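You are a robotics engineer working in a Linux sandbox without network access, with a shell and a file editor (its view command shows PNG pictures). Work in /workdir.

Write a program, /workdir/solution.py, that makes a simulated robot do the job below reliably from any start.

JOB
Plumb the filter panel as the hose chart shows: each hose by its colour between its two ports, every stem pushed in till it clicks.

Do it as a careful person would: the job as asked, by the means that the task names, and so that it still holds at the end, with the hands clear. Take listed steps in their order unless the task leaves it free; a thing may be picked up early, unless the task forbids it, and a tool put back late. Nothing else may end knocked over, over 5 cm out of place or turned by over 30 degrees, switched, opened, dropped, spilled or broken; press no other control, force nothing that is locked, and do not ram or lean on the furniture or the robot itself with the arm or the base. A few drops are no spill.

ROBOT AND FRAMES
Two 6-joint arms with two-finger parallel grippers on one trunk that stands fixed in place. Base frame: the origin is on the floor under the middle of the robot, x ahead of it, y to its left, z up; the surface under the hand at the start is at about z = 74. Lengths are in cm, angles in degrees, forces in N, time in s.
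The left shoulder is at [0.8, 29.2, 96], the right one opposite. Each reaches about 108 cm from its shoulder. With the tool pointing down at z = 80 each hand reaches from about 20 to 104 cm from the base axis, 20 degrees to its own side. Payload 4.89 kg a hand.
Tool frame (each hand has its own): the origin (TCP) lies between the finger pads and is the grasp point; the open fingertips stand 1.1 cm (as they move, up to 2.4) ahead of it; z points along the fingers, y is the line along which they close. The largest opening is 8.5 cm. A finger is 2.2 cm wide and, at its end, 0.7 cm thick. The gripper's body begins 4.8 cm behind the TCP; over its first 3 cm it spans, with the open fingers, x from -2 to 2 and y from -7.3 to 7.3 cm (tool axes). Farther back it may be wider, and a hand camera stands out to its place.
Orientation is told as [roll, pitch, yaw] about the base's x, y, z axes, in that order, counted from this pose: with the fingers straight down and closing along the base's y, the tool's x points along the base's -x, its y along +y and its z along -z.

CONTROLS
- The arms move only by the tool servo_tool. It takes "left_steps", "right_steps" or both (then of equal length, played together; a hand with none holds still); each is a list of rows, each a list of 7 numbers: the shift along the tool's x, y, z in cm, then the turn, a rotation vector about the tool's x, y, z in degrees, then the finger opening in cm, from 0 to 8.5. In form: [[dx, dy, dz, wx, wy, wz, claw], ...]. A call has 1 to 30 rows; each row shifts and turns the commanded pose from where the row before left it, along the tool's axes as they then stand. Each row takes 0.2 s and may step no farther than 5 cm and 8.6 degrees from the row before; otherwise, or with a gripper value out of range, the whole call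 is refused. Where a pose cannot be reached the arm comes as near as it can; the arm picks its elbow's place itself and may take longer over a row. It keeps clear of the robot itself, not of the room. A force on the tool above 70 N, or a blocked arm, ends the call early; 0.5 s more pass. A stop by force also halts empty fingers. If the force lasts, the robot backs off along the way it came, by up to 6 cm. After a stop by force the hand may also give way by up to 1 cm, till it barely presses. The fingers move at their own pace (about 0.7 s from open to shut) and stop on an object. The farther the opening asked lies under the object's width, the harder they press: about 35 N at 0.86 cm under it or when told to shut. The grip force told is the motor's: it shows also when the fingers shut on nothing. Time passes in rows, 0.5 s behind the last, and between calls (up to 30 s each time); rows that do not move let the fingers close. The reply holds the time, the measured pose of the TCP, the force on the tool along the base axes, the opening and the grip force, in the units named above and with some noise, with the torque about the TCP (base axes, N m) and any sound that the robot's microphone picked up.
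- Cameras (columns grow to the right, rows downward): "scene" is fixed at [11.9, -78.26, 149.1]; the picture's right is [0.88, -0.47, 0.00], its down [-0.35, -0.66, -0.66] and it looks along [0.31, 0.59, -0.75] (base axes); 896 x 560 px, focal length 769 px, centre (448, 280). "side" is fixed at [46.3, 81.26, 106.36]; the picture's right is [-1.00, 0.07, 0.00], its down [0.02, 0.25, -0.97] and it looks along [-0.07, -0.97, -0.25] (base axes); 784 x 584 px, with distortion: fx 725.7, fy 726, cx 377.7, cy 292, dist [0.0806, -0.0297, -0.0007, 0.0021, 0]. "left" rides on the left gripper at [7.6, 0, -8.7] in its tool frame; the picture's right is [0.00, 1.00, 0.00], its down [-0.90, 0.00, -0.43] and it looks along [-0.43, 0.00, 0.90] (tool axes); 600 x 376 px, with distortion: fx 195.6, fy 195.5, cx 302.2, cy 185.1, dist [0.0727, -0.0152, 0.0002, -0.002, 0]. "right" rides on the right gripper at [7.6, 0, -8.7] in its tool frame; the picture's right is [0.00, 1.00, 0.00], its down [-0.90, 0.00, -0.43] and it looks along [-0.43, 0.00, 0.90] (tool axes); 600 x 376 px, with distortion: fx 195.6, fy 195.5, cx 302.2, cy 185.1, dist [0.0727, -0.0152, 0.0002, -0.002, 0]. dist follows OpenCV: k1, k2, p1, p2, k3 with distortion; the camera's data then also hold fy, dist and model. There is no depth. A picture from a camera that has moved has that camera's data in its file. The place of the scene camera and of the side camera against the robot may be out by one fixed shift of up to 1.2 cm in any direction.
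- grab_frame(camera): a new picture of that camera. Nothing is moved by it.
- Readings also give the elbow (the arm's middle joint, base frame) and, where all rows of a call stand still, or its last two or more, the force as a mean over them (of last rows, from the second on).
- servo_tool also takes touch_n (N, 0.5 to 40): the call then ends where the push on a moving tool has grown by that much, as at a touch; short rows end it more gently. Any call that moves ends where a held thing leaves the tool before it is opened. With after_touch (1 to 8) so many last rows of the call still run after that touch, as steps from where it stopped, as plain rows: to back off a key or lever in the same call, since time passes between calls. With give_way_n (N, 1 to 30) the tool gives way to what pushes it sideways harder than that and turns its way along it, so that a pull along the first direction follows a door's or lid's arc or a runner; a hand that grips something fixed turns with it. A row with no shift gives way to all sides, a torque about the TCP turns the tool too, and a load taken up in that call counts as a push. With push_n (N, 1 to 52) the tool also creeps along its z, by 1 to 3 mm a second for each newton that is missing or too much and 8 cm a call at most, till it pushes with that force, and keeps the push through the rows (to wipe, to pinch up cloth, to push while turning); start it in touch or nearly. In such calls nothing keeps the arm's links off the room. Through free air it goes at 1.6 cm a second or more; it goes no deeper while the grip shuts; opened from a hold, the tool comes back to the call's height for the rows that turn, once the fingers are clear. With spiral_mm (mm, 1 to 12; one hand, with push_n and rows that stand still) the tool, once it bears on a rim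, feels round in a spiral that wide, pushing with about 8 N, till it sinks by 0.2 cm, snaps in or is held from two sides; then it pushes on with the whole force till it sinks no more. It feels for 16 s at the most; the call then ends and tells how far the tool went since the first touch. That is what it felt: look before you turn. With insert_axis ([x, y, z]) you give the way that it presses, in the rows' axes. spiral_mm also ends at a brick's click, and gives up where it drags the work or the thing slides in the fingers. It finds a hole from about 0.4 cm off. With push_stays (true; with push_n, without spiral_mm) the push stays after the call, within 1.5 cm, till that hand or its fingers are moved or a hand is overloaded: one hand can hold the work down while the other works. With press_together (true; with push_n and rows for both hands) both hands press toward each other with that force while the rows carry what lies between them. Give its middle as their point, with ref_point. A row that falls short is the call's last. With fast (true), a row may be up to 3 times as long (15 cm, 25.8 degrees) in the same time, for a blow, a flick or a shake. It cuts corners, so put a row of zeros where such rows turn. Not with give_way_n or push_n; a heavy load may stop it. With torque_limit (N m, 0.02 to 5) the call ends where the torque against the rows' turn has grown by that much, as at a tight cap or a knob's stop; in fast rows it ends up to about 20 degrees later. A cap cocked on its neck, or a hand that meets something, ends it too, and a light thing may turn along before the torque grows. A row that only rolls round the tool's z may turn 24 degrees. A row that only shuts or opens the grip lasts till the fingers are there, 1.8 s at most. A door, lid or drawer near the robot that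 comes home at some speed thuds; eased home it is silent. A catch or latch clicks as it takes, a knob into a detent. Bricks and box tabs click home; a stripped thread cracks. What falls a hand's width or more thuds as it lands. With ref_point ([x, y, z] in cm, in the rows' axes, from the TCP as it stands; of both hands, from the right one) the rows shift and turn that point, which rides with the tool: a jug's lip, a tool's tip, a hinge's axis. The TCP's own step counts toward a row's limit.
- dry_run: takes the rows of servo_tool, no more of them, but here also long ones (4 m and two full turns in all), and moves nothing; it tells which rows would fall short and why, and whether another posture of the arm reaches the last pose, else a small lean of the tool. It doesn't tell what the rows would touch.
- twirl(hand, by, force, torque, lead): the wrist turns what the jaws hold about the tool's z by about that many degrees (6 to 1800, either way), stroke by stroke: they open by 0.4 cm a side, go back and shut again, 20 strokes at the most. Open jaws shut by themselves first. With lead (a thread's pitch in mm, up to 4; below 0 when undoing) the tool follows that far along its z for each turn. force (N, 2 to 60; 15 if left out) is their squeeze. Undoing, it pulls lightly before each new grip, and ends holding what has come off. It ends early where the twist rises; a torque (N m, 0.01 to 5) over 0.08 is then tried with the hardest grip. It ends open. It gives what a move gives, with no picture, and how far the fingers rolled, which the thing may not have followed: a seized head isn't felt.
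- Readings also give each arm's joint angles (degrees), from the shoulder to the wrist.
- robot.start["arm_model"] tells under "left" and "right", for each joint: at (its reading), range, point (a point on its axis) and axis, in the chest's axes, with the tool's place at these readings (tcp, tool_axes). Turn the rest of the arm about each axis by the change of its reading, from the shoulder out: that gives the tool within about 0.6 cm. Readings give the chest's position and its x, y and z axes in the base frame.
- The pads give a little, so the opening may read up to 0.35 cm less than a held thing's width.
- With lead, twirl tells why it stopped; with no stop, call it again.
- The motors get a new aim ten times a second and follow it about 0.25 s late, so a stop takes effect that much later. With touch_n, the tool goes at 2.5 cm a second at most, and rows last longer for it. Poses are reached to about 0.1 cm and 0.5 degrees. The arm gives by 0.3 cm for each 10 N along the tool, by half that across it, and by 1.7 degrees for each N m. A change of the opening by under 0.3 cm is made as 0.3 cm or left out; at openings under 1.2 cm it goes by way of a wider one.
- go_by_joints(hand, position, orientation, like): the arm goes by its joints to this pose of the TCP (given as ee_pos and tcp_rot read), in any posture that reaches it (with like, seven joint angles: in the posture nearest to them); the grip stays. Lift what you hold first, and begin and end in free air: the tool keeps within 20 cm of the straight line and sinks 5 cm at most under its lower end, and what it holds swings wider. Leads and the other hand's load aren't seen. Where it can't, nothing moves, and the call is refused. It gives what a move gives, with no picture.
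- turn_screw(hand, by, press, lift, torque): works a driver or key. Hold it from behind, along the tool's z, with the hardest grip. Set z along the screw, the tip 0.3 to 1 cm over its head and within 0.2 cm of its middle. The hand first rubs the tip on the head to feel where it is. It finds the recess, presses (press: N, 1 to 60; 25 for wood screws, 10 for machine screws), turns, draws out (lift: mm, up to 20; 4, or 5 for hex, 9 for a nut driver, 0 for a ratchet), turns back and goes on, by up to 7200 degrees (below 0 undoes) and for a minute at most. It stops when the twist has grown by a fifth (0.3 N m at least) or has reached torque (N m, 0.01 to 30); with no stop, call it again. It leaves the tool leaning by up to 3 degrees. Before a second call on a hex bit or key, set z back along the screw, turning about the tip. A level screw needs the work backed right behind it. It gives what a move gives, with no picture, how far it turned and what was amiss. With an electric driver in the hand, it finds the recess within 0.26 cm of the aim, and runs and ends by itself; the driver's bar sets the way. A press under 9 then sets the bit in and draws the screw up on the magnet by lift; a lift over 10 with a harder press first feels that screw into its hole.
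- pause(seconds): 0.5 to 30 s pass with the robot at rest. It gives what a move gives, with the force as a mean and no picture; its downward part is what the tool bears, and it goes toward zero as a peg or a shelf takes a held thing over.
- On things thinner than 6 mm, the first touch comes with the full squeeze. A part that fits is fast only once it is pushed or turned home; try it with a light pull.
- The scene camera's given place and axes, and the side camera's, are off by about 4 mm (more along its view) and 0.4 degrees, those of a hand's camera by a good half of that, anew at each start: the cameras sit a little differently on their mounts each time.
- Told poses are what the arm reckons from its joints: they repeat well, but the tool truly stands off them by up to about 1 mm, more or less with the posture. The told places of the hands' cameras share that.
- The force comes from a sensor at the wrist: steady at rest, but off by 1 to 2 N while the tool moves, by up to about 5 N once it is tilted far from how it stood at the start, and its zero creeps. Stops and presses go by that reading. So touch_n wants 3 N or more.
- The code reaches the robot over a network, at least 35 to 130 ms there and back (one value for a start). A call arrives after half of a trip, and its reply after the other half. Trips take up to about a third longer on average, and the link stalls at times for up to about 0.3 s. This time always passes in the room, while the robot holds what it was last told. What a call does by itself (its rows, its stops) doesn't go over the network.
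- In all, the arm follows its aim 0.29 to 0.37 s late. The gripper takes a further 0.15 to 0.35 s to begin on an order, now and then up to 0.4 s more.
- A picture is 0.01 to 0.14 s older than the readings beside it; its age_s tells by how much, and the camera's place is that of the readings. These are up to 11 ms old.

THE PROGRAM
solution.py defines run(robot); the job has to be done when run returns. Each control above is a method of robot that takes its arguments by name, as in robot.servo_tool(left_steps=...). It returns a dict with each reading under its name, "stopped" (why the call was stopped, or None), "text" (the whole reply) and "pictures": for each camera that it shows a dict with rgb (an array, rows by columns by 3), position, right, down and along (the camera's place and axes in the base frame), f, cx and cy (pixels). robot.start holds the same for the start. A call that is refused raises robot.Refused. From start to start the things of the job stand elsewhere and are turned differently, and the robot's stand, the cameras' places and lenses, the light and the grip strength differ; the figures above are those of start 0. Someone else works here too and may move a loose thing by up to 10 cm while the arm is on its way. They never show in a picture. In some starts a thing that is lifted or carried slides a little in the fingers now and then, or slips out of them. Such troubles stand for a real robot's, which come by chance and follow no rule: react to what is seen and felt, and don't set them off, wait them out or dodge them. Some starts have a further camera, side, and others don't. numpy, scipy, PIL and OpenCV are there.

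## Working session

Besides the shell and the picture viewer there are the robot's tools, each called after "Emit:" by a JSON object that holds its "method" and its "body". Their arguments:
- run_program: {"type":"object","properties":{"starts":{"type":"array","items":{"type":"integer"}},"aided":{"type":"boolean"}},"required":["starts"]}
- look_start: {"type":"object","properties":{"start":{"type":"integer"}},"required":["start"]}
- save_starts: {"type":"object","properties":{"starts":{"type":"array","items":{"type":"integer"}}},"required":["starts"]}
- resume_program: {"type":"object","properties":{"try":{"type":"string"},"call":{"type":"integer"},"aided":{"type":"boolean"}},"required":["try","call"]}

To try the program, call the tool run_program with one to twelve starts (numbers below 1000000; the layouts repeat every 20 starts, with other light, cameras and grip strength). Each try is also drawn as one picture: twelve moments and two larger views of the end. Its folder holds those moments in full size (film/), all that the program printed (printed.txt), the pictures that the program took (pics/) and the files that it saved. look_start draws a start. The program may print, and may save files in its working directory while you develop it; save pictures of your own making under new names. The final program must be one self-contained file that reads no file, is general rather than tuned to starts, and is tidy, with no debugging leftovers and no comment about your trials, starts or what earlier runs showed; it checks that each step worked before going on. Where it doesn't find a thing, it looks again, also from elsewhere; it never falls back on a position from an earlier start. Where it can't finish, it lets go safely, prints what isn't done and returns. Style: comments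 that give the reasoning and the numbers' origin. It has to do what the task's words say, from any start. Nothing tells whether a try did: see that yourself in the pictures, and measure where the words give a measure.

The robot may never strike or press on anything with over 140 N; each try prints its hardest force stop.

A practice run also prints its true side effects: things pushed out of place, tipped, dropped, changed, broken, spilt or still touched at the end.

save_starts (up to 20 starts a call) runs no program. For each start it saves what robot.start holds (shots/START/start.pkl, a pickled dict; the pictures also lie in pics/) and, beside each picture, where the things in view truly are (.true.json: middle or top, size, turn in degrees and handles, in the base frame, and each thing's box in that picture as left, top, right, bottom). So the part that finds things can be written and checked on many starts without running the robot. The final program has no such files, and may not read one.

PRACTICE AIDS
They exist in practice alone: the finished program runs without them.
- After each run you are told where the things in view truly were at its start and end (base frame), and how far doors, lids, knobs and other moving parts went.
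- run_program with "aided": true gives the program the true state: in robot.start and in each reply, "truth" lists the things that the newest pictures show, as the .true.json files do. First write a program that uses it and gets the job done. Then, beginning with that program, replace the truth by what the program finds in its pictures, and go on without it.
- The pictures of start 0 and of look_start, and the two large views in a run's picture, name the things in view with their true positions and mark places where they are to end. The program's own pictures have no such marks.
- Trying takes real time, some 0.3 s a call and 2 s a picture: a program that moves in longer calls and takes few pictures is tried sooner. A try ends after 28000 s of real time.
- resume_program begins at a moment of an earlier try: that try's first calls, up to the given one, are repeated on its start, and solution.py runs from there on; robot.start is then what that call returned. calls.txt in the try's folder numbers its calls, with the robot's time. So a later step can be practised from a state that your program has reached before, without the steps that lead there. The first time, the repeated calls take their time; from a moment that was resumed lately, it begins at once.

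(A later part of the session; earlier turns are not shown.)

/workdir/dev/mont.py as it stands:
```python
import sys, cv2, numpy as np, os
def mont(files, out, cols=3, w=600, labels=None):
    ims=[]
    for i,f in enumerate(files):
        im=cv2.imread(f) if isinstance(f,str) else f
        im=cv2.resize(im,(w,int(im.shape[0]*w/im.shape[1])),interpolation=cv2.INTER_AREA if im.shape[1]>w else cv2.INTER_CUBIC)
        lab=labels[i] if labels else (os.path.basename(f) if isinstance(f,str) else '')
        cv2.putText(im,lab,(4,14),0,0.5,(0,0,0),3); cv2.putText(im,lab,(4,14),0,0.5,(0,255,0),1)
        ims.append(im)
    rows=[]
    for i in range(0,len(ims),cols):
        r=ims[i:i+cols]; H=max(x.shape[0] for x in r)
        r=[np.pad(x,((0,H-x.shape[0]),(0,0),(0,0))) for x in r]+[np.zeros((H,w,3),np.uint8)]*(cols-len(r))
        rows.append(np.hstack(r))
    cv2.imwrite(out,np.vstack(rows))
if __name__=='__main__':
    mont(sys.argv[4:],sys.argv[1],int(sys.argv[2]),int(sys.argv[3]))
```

Emit:
{"method": "run_program", "body": {"starts": [340,342,343,345,347,348,349,355]}}

```text
start 340: the program ran to its end; ended at 820 s after 498 calls; force stops 0; side effects: none; picture: runs/060_start340/film.png
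truly, at the start (base frame, cm): red hose middle [33.3, 30.3, 74.4]; red hose plug middle [30.8, 21.5, 74.7], turned 4.0 degrees; red hose plug middle [34.8, 21.3, 74.7], turned 173.0 degrees; yellow hose middle [40.6, 25.2, 74.4]; yellow hose plug middle [38.5, 16.3, 74.7], turned 5.0 degrees; yellow hose plug middle [42.5, 16.3, 74.7], turned 174.0 degrees; yellow hose middle [51.3, 30.3, 74.4]; yellow hose plug middle [47.6, 22.0, 74.7], turned -5.0 degrees; yellow hose plug middle [51.5, 21.2, 74.7], turned 163.0 degrees; yellow hose middle [65.6, 23.6, 74.4]; yellow hose plug middle [65.1, 14.5, 74.7], turned 15.0 degrees; yellow hose plug middle [69.0, 15.2, 74.7], turned -176.0 degrees; blue hose middle [32.4, -48.6, 74.4]; blue hose plug middle [32.4, -39.4, 74.7], turned 7.0 degrees; blue hose plug middle [36.3, -40.3, 74.7], turned 139.0 degrees; blue hose middle [47.0, -49.9, 74.4]
truly, at the end (base frame, cm): red hose middle [43.9, 4.9, 90.3]; red hose plug middle [49.7, 2.5, 81.7], turned 82.0 degrees; red hose plug middle [38.3, 7.9, 81.7], turned 79.0 degrees; yellow hose middle [44.9, -12.0, 89.6]; yellow hose plug middle [50.5, -15.5, 81.7], turned -135.0 degrees; yellow hose plug middle [39.1, -10.1, 81.7], turned 155.0 degrees; yellow hose middle [45.6, -6.1, 89.4]; yellow hose plug middle [50.3, -9.5, 81.7], turned 2.0 degrees; yellow hose plug middle [38.9, -4.1, 81.7], turned -128.0 degrees; yellow hose middle [44.3, 0.1, 89.7]; yellow hose plug middle [50.0, -3.5, 81.7], turned -135.0 degrees; yellow hose plug middle [38.6, 1.9, 81.7], turned 130.0 degrees; blue hose middle [45.6, -24.4, 90.3]; blue hose plug middle [51.1, -27.5, 81.7], turned 76.0 degrees; blue hose plug middle [39.7, -22.0, 81.7], turned 70.0 degrees; blue hose middle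 [48.2, -17.8, 89.9]

start 342: the program ran to its end; ended at 859 s after 491 calls; force stops 0; side effects: none; picture: runs/060_start342/film.png
truly, at the start (base frame, cm): red hose middle [37.4, 26.3, 74.4]; red hose plug middle [38.7, 17.3, 74.7], turned 28.0 degrees; red hose plug middle [42.5, 18.7, 74.7], turned -164.0 degrees; yellow hose middle [48.1, 25.8, 74.4]; yellow hose plug middle [46.3, 16.8, 74.7], turned 7.0 degrees; yellow hose plug middle [50.3, 16.9, 74.7], turned 176.0 degrees; yellow hose middle [55.5, 28.9, 74.4]; yellow hose plug middle [55.8, 19.8, 74.7], turned 20.0 degrees; yellow hose plug middle [59.7, 20.8, 74.7], turned -171.0 degrees; yellow hose middle [72.4, 25.9, 74.4]; yellow hose plug middle [67.1, 18.4, 74.7], turned -16.0 degrees; yellow hose plug middle [70.8, 16.9, 74.7], turned 152.0 degrees; blue hose middle [35.9, -39.0, 74.4]; blue hose plug middle [36.2, -29.9, 74.7], turned 5.0 degrees; blue hose plug middle [40.1, -30.9, 74.7], turned 139.0 degrees; blue hose middle [53.4, -48.7, 74.4]
truly, at the end (base frame, cm): red hose middle [56.3, 5.5, 90.3]; red hose plug middle [62.1, 3.3, 81.7], turned 80.0 degrees; red hose plug middle [50.6, 8.4, 81.7], turned 80.0 degrees; yellow hose middle [57.7, -11.2, 89.7]; yellow hose plug middle [63.4, -14.7, 81.7], turned -135.0 degrees; yellow hose plug middle [51.9, -9.6, 81.7], turned 127.0 degrees; yellow hose middle [56.8, 0.8, 89.8]; yellow hose plug middle [62.6, -2.7, 81.7], turned -137.0 degrees; yellow hose plug middle [51.0, 2.4, 81.7], turned 112.0 degrees; yellow hose middle [58.0, -5.5, 89.3]; yellow hose plug middle [63.0, -8.7, 81.7], turned -38.0 degrees; yellow hose plug middle [51.5, -3.6, 81.7], turned -127.0 degrees; blue hose middle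 [58.6, -23.6, 90.1]; blue hose plug middle [52.8, -21.5, 81.7], turned -82.0 degrees; blue hose plug middle [64.3, -26.7, 81.7], turned -1.0 degrees; blue hose middle [61.1, -17.0, 89.9]

start 343: the program ran to its end; ended at 916 s after 516 calls; force stops 0; side effects: none; picture: runs/060_start343/film.png
truly, at the start (base frame, cm): red hose middle [37.0, 34.2, 74.4]; red hose plug middle [39.8, 25.5, 74.7], turned 37.0 degrees; red hose plug middle [43.2, 27.5, 74.7], turned -154.0 degrees; yellow hose middle [46.5, 35.0, 74.4]; yellow hose plug middle [48.4, 26.1, 74.7], turned 31.0 degrees; yellow hose plug middle [52.1, 27.8, 74.7], turned -161.0 degrees; yellow hose middle [59.8, 31.4, 74.4]; yellow hose plug middle [57.5, 22.5, 74.7], turned 4.0 degrees; yellow hose plug middle [61.5, 22.4, 74.7], turned 173.0 degrees; yellow hose middle [68.5, 34.3, 74.4]; yellow hose plug middle [66.2, 25.5, 74.7], turned 4.0 degrees; yellow hose plug middle [70.2, 25.4, 74.7], turned 172.0 degrees; blue hose middle [46.7, -39.9, 74.4]; blue hose plug middle [42.3, -31.8, 74.7], turned 177.0 degrees; blue hose plug middle [46.0, -30.9, 74.7], turned -164.0 degrees; blue hose middle [54.4, -44.6, 74.7]
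truly, at the end (base frame, cm): red hose middle [54.3, 11.1, 90.3]; red hose plug middle [60.1, 8.7, 81.7], turned 78.0 degrees; red hose plug middle [48.8, 14.3, 81.7], turned 77.0 degrees; yellow hose middle [55.1, -5.5, 89.7]; yellow hose plug middle [60.8, -9.3, 81.7], turned -136.0 degrees; yellow hose plug middle [49.4, -3.7, 81.7], turned 113.0 degrees; yellow hose middle [55.8, 0.2, 89.4]; yellow hose plug middle [60.6, -3.3, 81.7], turned -13.0 degrees; yellow hose plug middle [49.2, 2.3, 81.7], turned -128.0 degrees; yellow hose middle [54.7, 6.5, 89.8]; yellow hose plug middle [60.3, 2.7, 81.7], turned -139.0 degrees; yellow hose plug middle [49.0, 8.3, 81.7], turned 113.0 degrees; blue hose middle [58.5, -11.6, 89.9]; blue hose plug middle [55.3, -9.5, 81.7], turned -58.0 degrees; blue hose plug middle [61.0, -15.2, 81.7], turned 58.0 degrees; blue hose middle [55.5, -18.8, 90.3]

start 345: the program ran to its end; ended at 912 s after 547 calls; force stops 0; side effects: none; picture: runs/060_start345/film.png
truly, at the start (base frame, cm): red hose middle [35.6, 29.4, 74.4]; red hose plug middle [38.1, 20.7, 74.7], turned -154.0 degrees; red hose plug middle [41.6, 22.6, 74.7], turned -154.0 degrees; yellow hose middle [49.2, 29.3, 74.4]; yellow hose plug middle [46.1, 20.7, 74.7], turned -1.0 degrees; yellow hose plug middle [50.1, 20.2, 74.7], turned 167.0 degrees; yellow hose middle [70.7, 18.7, 75.0]; yellow hose plug middle [69.0, 10.0, 74.7], turned 0.0 degrees; yellow hose plug middle [73.0, 9.8, 74.7], turned -177.0 degrees; yellow hose middle [70.0, 27.6, 74.4]; yellow hose plug middle [68.9, 18.6, 74.7], turned 9.0 degrees; yellow hose plug middle [72.9, 19.0, 74.7], turned 2.0 degrees; blue hose middle [41.3, -45.3, 74.4]; blue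 hose plug middle [41.2, -36.2, 74.7], turned 8.0 degrees; blue hose plug middle [45.1, -37.0, 74.7], turned 140.0 degrees; blue hose middle [51.4, -46.3, 74.4]
truly, at the end (base frame, cm): red hose middle [51.0, 4.5, 90.3]; red hose plug middle [56.9, 2.3, 81.7], turned 80.0 degrees; red hose plug middle [45.3, 7.3, 81.7], turned 77.0 degrees; yellow hose middle [51.6, -0.2, 89.8]; yellow hose plug middle [57.4, -3.7, 81.7], turned -134.0 degrees; yellow hose plug middle [45.8, 1.3, 81.7], turned 119.0 degrees; yellow hose middle [52.6, -11.4, 89.6]; yellow hose plug middle [58.4, -15.7, 81.7], turned -121.0 degrees; yellow hose plug middle [46.8, -10.6, 81.7], turned 129.0 degrees; yellow hose middle [52.9, -6.4, 89.3]; yellow hose plug middle [57.9, -9.7, 81.7], turned -21.0 degrees; yellow hose plug middle [46.3, -4.6, 81.7], turned -125.0 degrees; blue hose middle [55.8, -18.5, 90.4]; blue hose plug middle [58.9, -21.6, 81.7], turned 123.0 degrees; blue hose plug middle [52.8, -16.2, 81.7], turned 103.0 degrees; blue hose middle [53.7, -24.7, 90.3]

start 347: the program ran to its end; ended at 940 s after 582 calls; force stops 0; side effects: none; picture: runs/060_start347/film.png
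truly, at the start (base frame, cm): red hose middle [48.7, 50.1, 74.4]; red hose plug middle [51.0, 41.3, 74.7], turned 38.0 degrees; red hose plug middle [54.6, 43.1, 74.7], turned 175.0 degrees; yellow hose middle [55.8, 38.3, 74.4]; yellow hose plug middle [51.1, 30.3, 74.7], turned 7.0 degrees; yellow hose plug middle [55.0, 30.7, 74.7], turned -175.0 degrees; yellow hose middle [67.5, 50.0, 74.4]; yellow hose plug middle [65.7, 41.1, 74.7], turned 7.0 degrees; yellow hose plug middle [69.7, 41.2, 74.7], turned 176.0 degrees; yellow hose middle [77.4, 49.8, 74.4]; yellow hose plug middle [78.3, 40.7, 74.7], turned 24.0 degrees; yellow hose plug middle [82.1, 42.0, 74.7], turned -167.0 degrees; blue hose middle [54.7, -20.4, 74.4]; blue hose plug middle [52.5, -11.5, 74.7], turned 20.0 degrees; blue hose plug middle [56.5, -11.4, 74.7], turned 152.0 degrees; blue hose middle [62.2, -25.1, 74.4]
truly, at the end (base frame, cm): red hose middle [69.2, 25.8, 90.3]; red hose plug middle [75.0, 23.3, 81.7], turned 48.0 degrees; red hose plug middle [63.9, 29.3, 81.7], turned 75.0 degrees; yellow hose middle [68.0, 6.7, 89.1]; yellow hose plug middle [74.9, 5.3, 81.7], turned -144.0 degrees; yellow hose plug middle [63.8, 11.3, 81.7], turned 152.0 degrees; yellow hose middle [70.3, 14.9, 89.4]; yellow hose plug middle [75.0, 11.3, 81.7], turned -24.0 degrees; yellow hose plug middle [63.9, 17.3, 81.7], turned -129.0 degrees; yellow hose middle [70.5, 20.9, 89.5]; yellow hose plug middle [75.0, 17.3, 81.7], turned 2.0 degrees; yellow hose plug middle [63.9, 23.3, 81.7], turned -127.0 degrees; blue hose middle [72.2, 2.6, 90.4]; blue hose plug middle [75.0, -0.7, 81.7], turned 118.0 degrees; blue hose plug middle [69.4, 5.2, 81.7], turned 102.0 degrees; blue hose middle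 [69.6, -3.4, 90.3]

start 348: the program ran to its end; ended at 869 s after 501 calls; force stops 0; side effects: none; picture: runs/060_start348/film.png
truly, at the start (base frame, cm): red hose middle [41.2, 40.9, 74.4]; red hose plug middle [38.7, 32.2, 74.7], turned 3.0 degrees; red hose plug middle [42.7, 31.9, 74.7], turned 172.0 degrees; yellow hose middle [47.6, 41.0, 74.4]; yellow hose plug middle [46.2, 32.0, 74.7], turned 10.0 degrees; yellow hose plug middle [50.2, 32.2, 74.7], turned 178.0 degrees; yellow hose middle [58.2, 41.7, 74.4]; yellow hose plug middle [54.9, 33.2, 74.7], turned 0.0 degrees; yellow hose plug middle [58.3, 32.7, 74.7], turned 56.0 degrees; yellow hose middle [72.3, 44.8, 74.5]; yellow hose plug middle [73.4, 35.6, 74.8], turned -94.0 degrees; yellow hose plug middle [67.9, 36.6, 74.8], turned -97.0 degrees; blue hose middle [43.2, -30.6, 74.4]; blue hose plug middle [41.4, -21.6, 74.7], turned 19.0 degrees; blue hose plug middle [45.4, -21.7, 74.7], turned 150.0 degrees; blue hose middle [50.4, -34.0, 74.4]
truly, at the end (base frame, cm): red hose middle [53.3, 19.7, 90.3]; red hose plug middle [47.5, 22.3, 81.7], turned -117.0 degrees; red hose plug middle [58.7, 16.6, 81.7], turned -124.0 degrees; yellow hose middle [54.3, 8.1, 89.4]; yellow hose plug middle [59.0, 4.6, 81.7], turned -10.0 degrees; yellow hose plug middle [47.7, 10.3, 81.7], turned -131.0 degrees; yellow hose middle [53.5, 2.4, 89.7]; yellow hose plug middle [59.1, -1.4, 81.7], turned -137.0 degrees; yellow hose plug middle [47.8, 4.3, 81.7], turned 113.0 degrees; yellow hose middle [53.0, 14.4, 89.7]; yellow hose plug middle [47.6, 16.3, 81.7], turned -54.0 degrees; yellow hose plug middle [58.8, 10.6, 81.7], turned 40.0 degrees; blue hose middle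 [54.1, -9.6, 90.2]; blue hose plug middle [59.3, -13.4, 81.7], turned 75.0 degrees; blue hose plug middle [48.1, -7.7, 81.7], turned 69.0 degrees; blue hose middle [56.7, -3.7, 89.9]

start 349: the program ran to its end; ended at 885 s after 501 calls; force stops 0; side effects: none; picture: runs/060_start349/film.png
truly, at the start (base frame, cm): red hose middle [42.8, 45.8, 74.4]; red hose plug middle [43.2, 36.7, 74.7], turned 22.0 degrees; red hose plug middle [47.1, 37.8, 74.7], turned -169.0 degrees; yellow hose middle [54.0, 45.8, 74.4]; yellow hose plug middle [52.7, 36.8, 74.7], turned 10.0 degrees; yellow hose plug middle [56.6, 37.0, 74.7], turned 178.0 degrees; yellow hose middle [64.5, 43.5, 74.4]; yellow hose plug middle [62.5, 34.6, 74.7], turned 6.0 degrees; yellow hose plug middle [66.5, 34.6, 74.7], turned 174.0 degrees; yellow hose middle [85.5, 33.0, 74.4]; yellow hose plug middle [81.2, 25.0, 74.7], turned -10.0 degrees; yellow hose plug middle [85.0, 23.8, 74.7], turned 158.0 degrees; blue hose middle [41.8, -30.5, 74.4]; blue hose plug middle [42.6, -21.4, 74.7], turned 1.0 degrees; blue hose plug middle [46.5, -22.6, 74.7], turned 133.0 degrees; blue hose middle [55.8, -30.6, 74.4]
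truly, at the end (base frame, cm): red hose middle [66.0, 19.8, 90.3]; red hose plug middle [60.7, 23.3, 81.7], turned -114.0 degrees; red hose plug middle [71.0, 15.9, 81.7], turned -138.0 degrees; yellow hose middle [65.3, 8.3, 89.4]; yellow hose plug middle [69.4, 4.0, 81.7], turned -28.0 degrees; yellow hose plug middle [59.2, 11.4, 81.7], turned -139.0 degrees; yellow hose middle [63.7, 2.7, 89.7]; yellow hose plug middle [68.7, -1.9, 81.7], turned -145.0 degrees; yellow hose plug middle [58.4, 5.5, 81.7], turned 110.0 degrees; yellow hose middle [65.3, 14.5, 89.7]; yellow hose plug middle [70.2, 10.0, 81.7], turned -144.0 degrees; yellow hose plug middle [60.0, 17.3, 81.7], turned 129.0 degrees; blue hose middle [62.2, -9.6, 90.0]; blue hose plug middle [56.8, -6.4, 81.7], turned -84.0 degrees; blue hose plug middle [67.1, -13.8, 81.7], turned -11.0 degrees; blue hose middle [65.9, -3.7, 89.9]

start 355: the program ran to its end; ended at 898 s after 530 calls; force stops 0; side effects: none; picture: runs/060_start355/film.png
truly, at the start (base frame, cm): red hose middle [49.1, 26.9, 74.4]; red hose plug middle [48.7, 17.8, 74.7], turned 16.0 degrees; red hose plug middle [52.6, 18.5, 74.7], turned -175.0 degrees; yellow hose middle [60.1, 37.6, 74.4]; yellow hose plug middle [58.9, 28.5, 74.7], turned 11.0 degrees; yellow hose plug middle [62.9, 28.9, 74.7], turned 179.0 degrees; yellow hose middle [68.5, 37.4, 74.4]; yellow hose plug middle [66.8, 28.5, 74.7], turned 8.0 degrees; yellow hose plug middle [70.8, 28.6, 74.7], turned 176.0 degrees; yellow hose middle [84.4, 38.7, 74.4]; yellow hose plug middle [79.5, 30.9, 74.7], turned -14.0 degrees; yellow hose plug middle [83.3, 29.6, 74.7], turned 155.0 degrees; blue hose middle [50.4, -26.4, 74.4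]; blue hose plug middle [51.6, -17.6, 74.7], turned -19.0 degrees; blue hose plug middle [53.6, -18.1, 74.7], turned 167.0 degrees; blue hose middle [55.5, -34.7, 74.4]
truly, at the end (base frame, cm): red hose middle [69.4, 16.4, 90.0]; red hose plug middle [62.9, 18.5, 81.7], turned 134.0 degrees; red hose plug middle [74.5, 13.4, 81.7], turned -157.0 degrees; yellow hose middle [70.0, -1.0, 89.7]; yellow hose plug middle [75.8, -4.6, 81.7], turned -132.0 degrees; yellow hose plug middle [64.2, 0.6, 81.7], turned 117.0 degrees; yellow hose middle [70.3, 4.7, 89.3]; yellow hose plug middle [75.3, 1.4, 81.7], turned -40.0 degrees; yellow hose plug middle [63.8, 6.5, 81.7], turned -126.0 degrees; yellow hose middle [69.9, 10.7, 89.3]; yellow hose plug middle [74.9, 7.4, 81.7], turned -26.0 degrees; yellow hose plug middle [63.4, 12.5, 81.7], turned -125.0 degrees; blue hose middle [71.1, -13.6, 90.3]; blue hose plug middle [76.7, -16.6, 81.7], turned 80.0 degrees; blue hose plug middle [65.1, -11.4, 81.7], turned 70.0 degrees; blue hose middle [73.6, -7.1, 89.8]
```

```bash
cd /workdir && cmp solution.py runs/060_start340/solution.py && echo "same file as run" && cd dev && python ends.py 060_start340 060_start342 060_start343 060_start345 060_start347 060_start348 060_start349 060_start355; cat ../runs/060_start*/printed.txt; python - <<'E'
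from logs import *
ims=[];names=[]
for name,ns in (('059_start312',('231_left','263_left','293_left','322_left')),('059_start316',('349_right','379_right','460_right','491_right'))):
    for n in ns:
        ims.append(cv2.imread(f'/workdir/runs/{name}/pics/{n}.png')); names.append(name[-3:]+' '+n)
mont(ims,'../v/b.png',4,480,names)
E
```

```text
same file as run
060_start340 r 29 7 -0.07 -0.07 -0.03 +0.05 -0.05 -0.06 +0.01 +0.07 +0.03 -0.15 -0.12 -0.06 -0.12 -0.07
060_start342 r 29 4 -0.03 -0.00 -0.12 +0.01 -0.26 -0.01 -0.07 -0.10 -0.11 -0.24 -0.12 -0.08 -0.19 -0.15
060_start343 r 29 4 +0.04 -0.12 +0.02 -0.11 -0.29 -0.14 -0.07 +0.04 +0.04 -0.45 -0.13 -0.01 -0.28 -0.41
060_start345 r 30 4 -0.13 -0.20 -0.18 +0.01 -0.32 -0.17 -0.08 -0.08 -0.03 -0.36 -0.17 -0.13 -0.25 -0.18
060_start347 r 27 9 -0.15 -0.11 -0.15 -0.02 -0.08 +0.07 -0.10 +0.02 -0.04 -0.27 -0.14 -0.11 -0.16 -0.32
060_start348 r 28 7 -0.08 -0.10 -0.17 -0.00 -0.25 -0.20 -0.18 +0.01 -0.06 -0.25 -0.14 -0.09 -0.22 -0.13
060_start349 r 26 7 -0.04 -0.23 -0.03 -0.18 -0.21 -0.03 -0.05 -0.13 -0.00 -0.35 -0.10 -0.15 -0.16 -0.29
060_start355 r 27 4 -0.17 -0.12 -0.18 -0.10 -0.19 -0.08 -0.11 +0.04 -0.09 -0.25 -0.06 -0.05 -0.13 -0.10
```

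View /workdir/v/a.png

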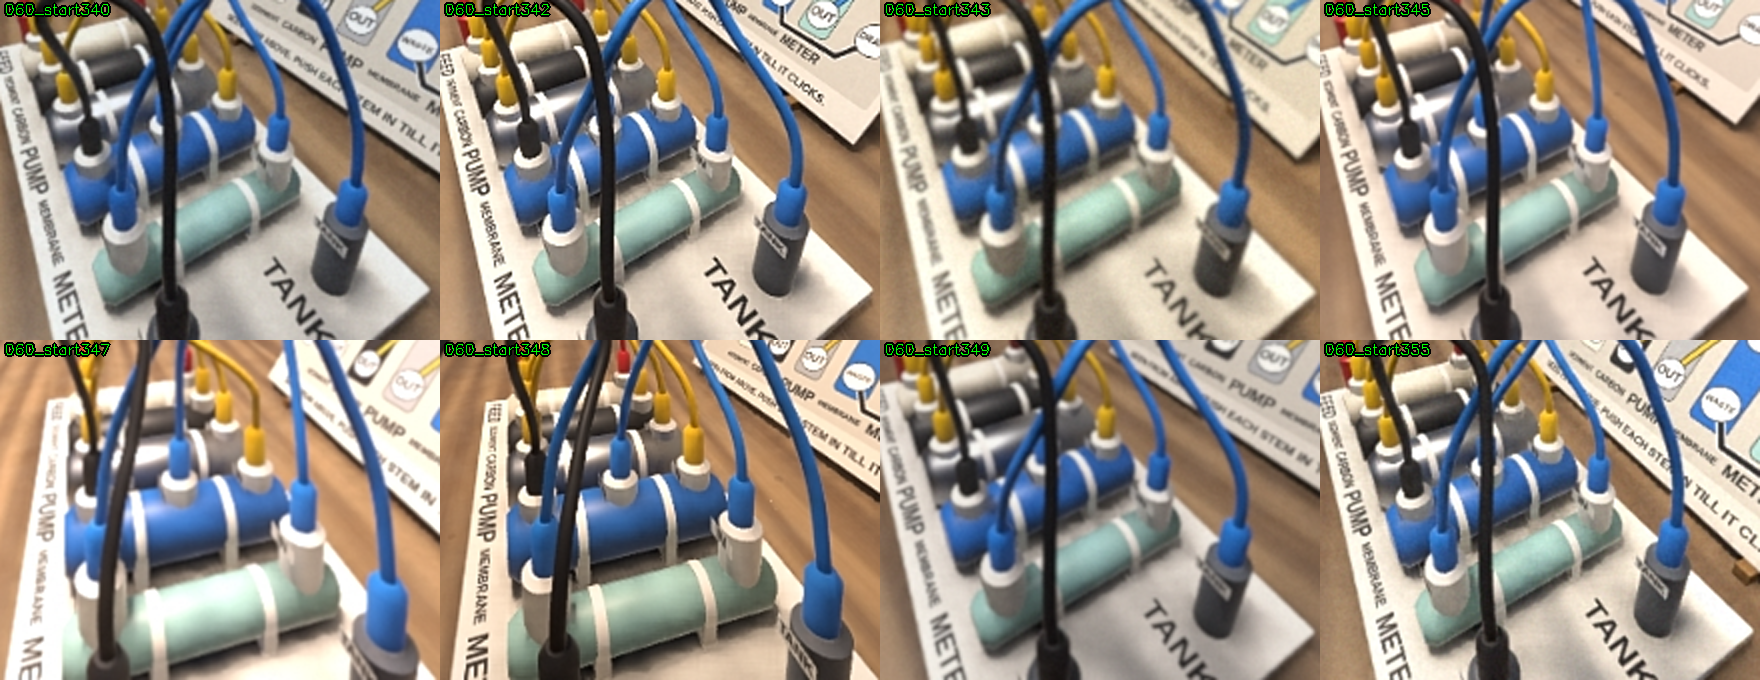

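View /workdir/v/b.png

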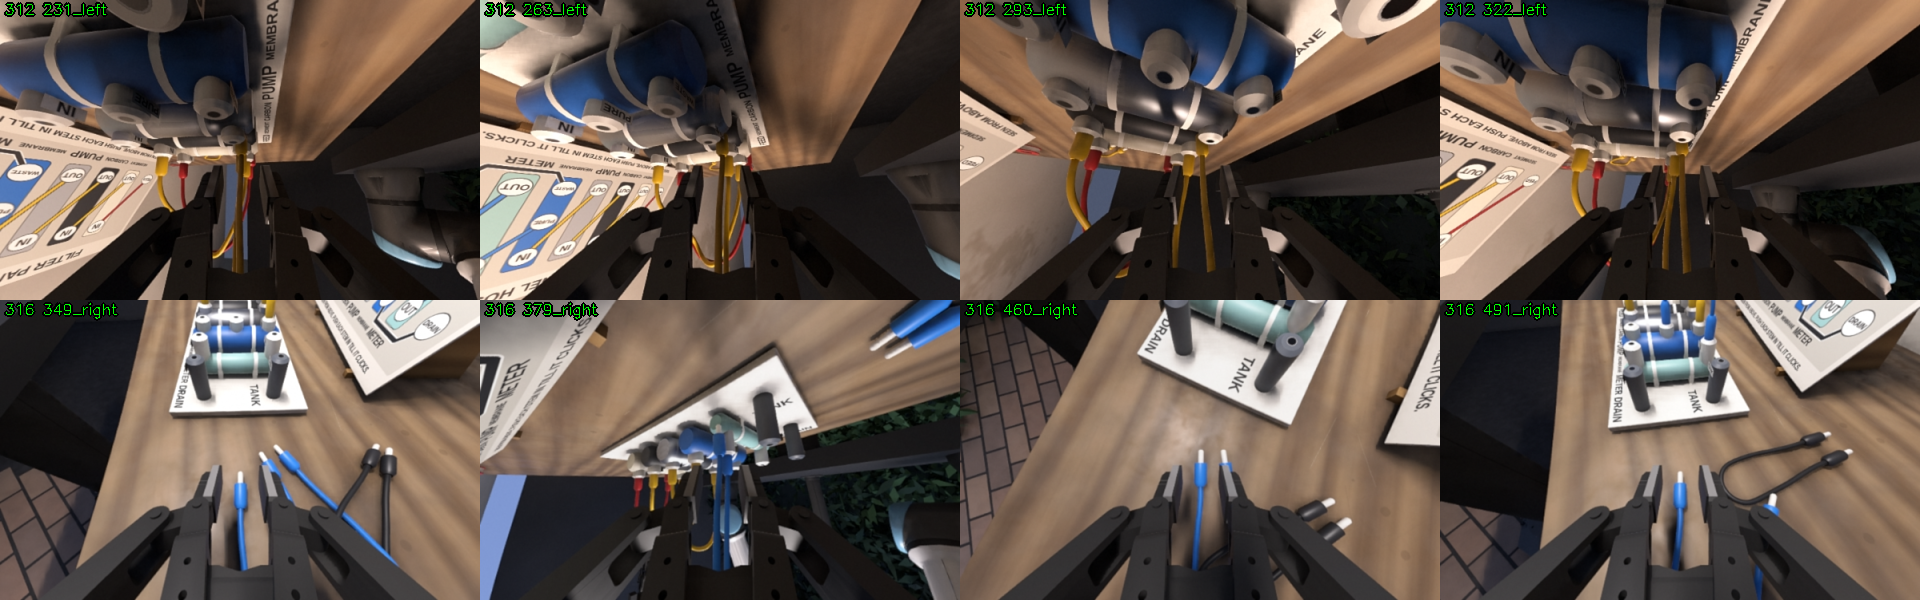

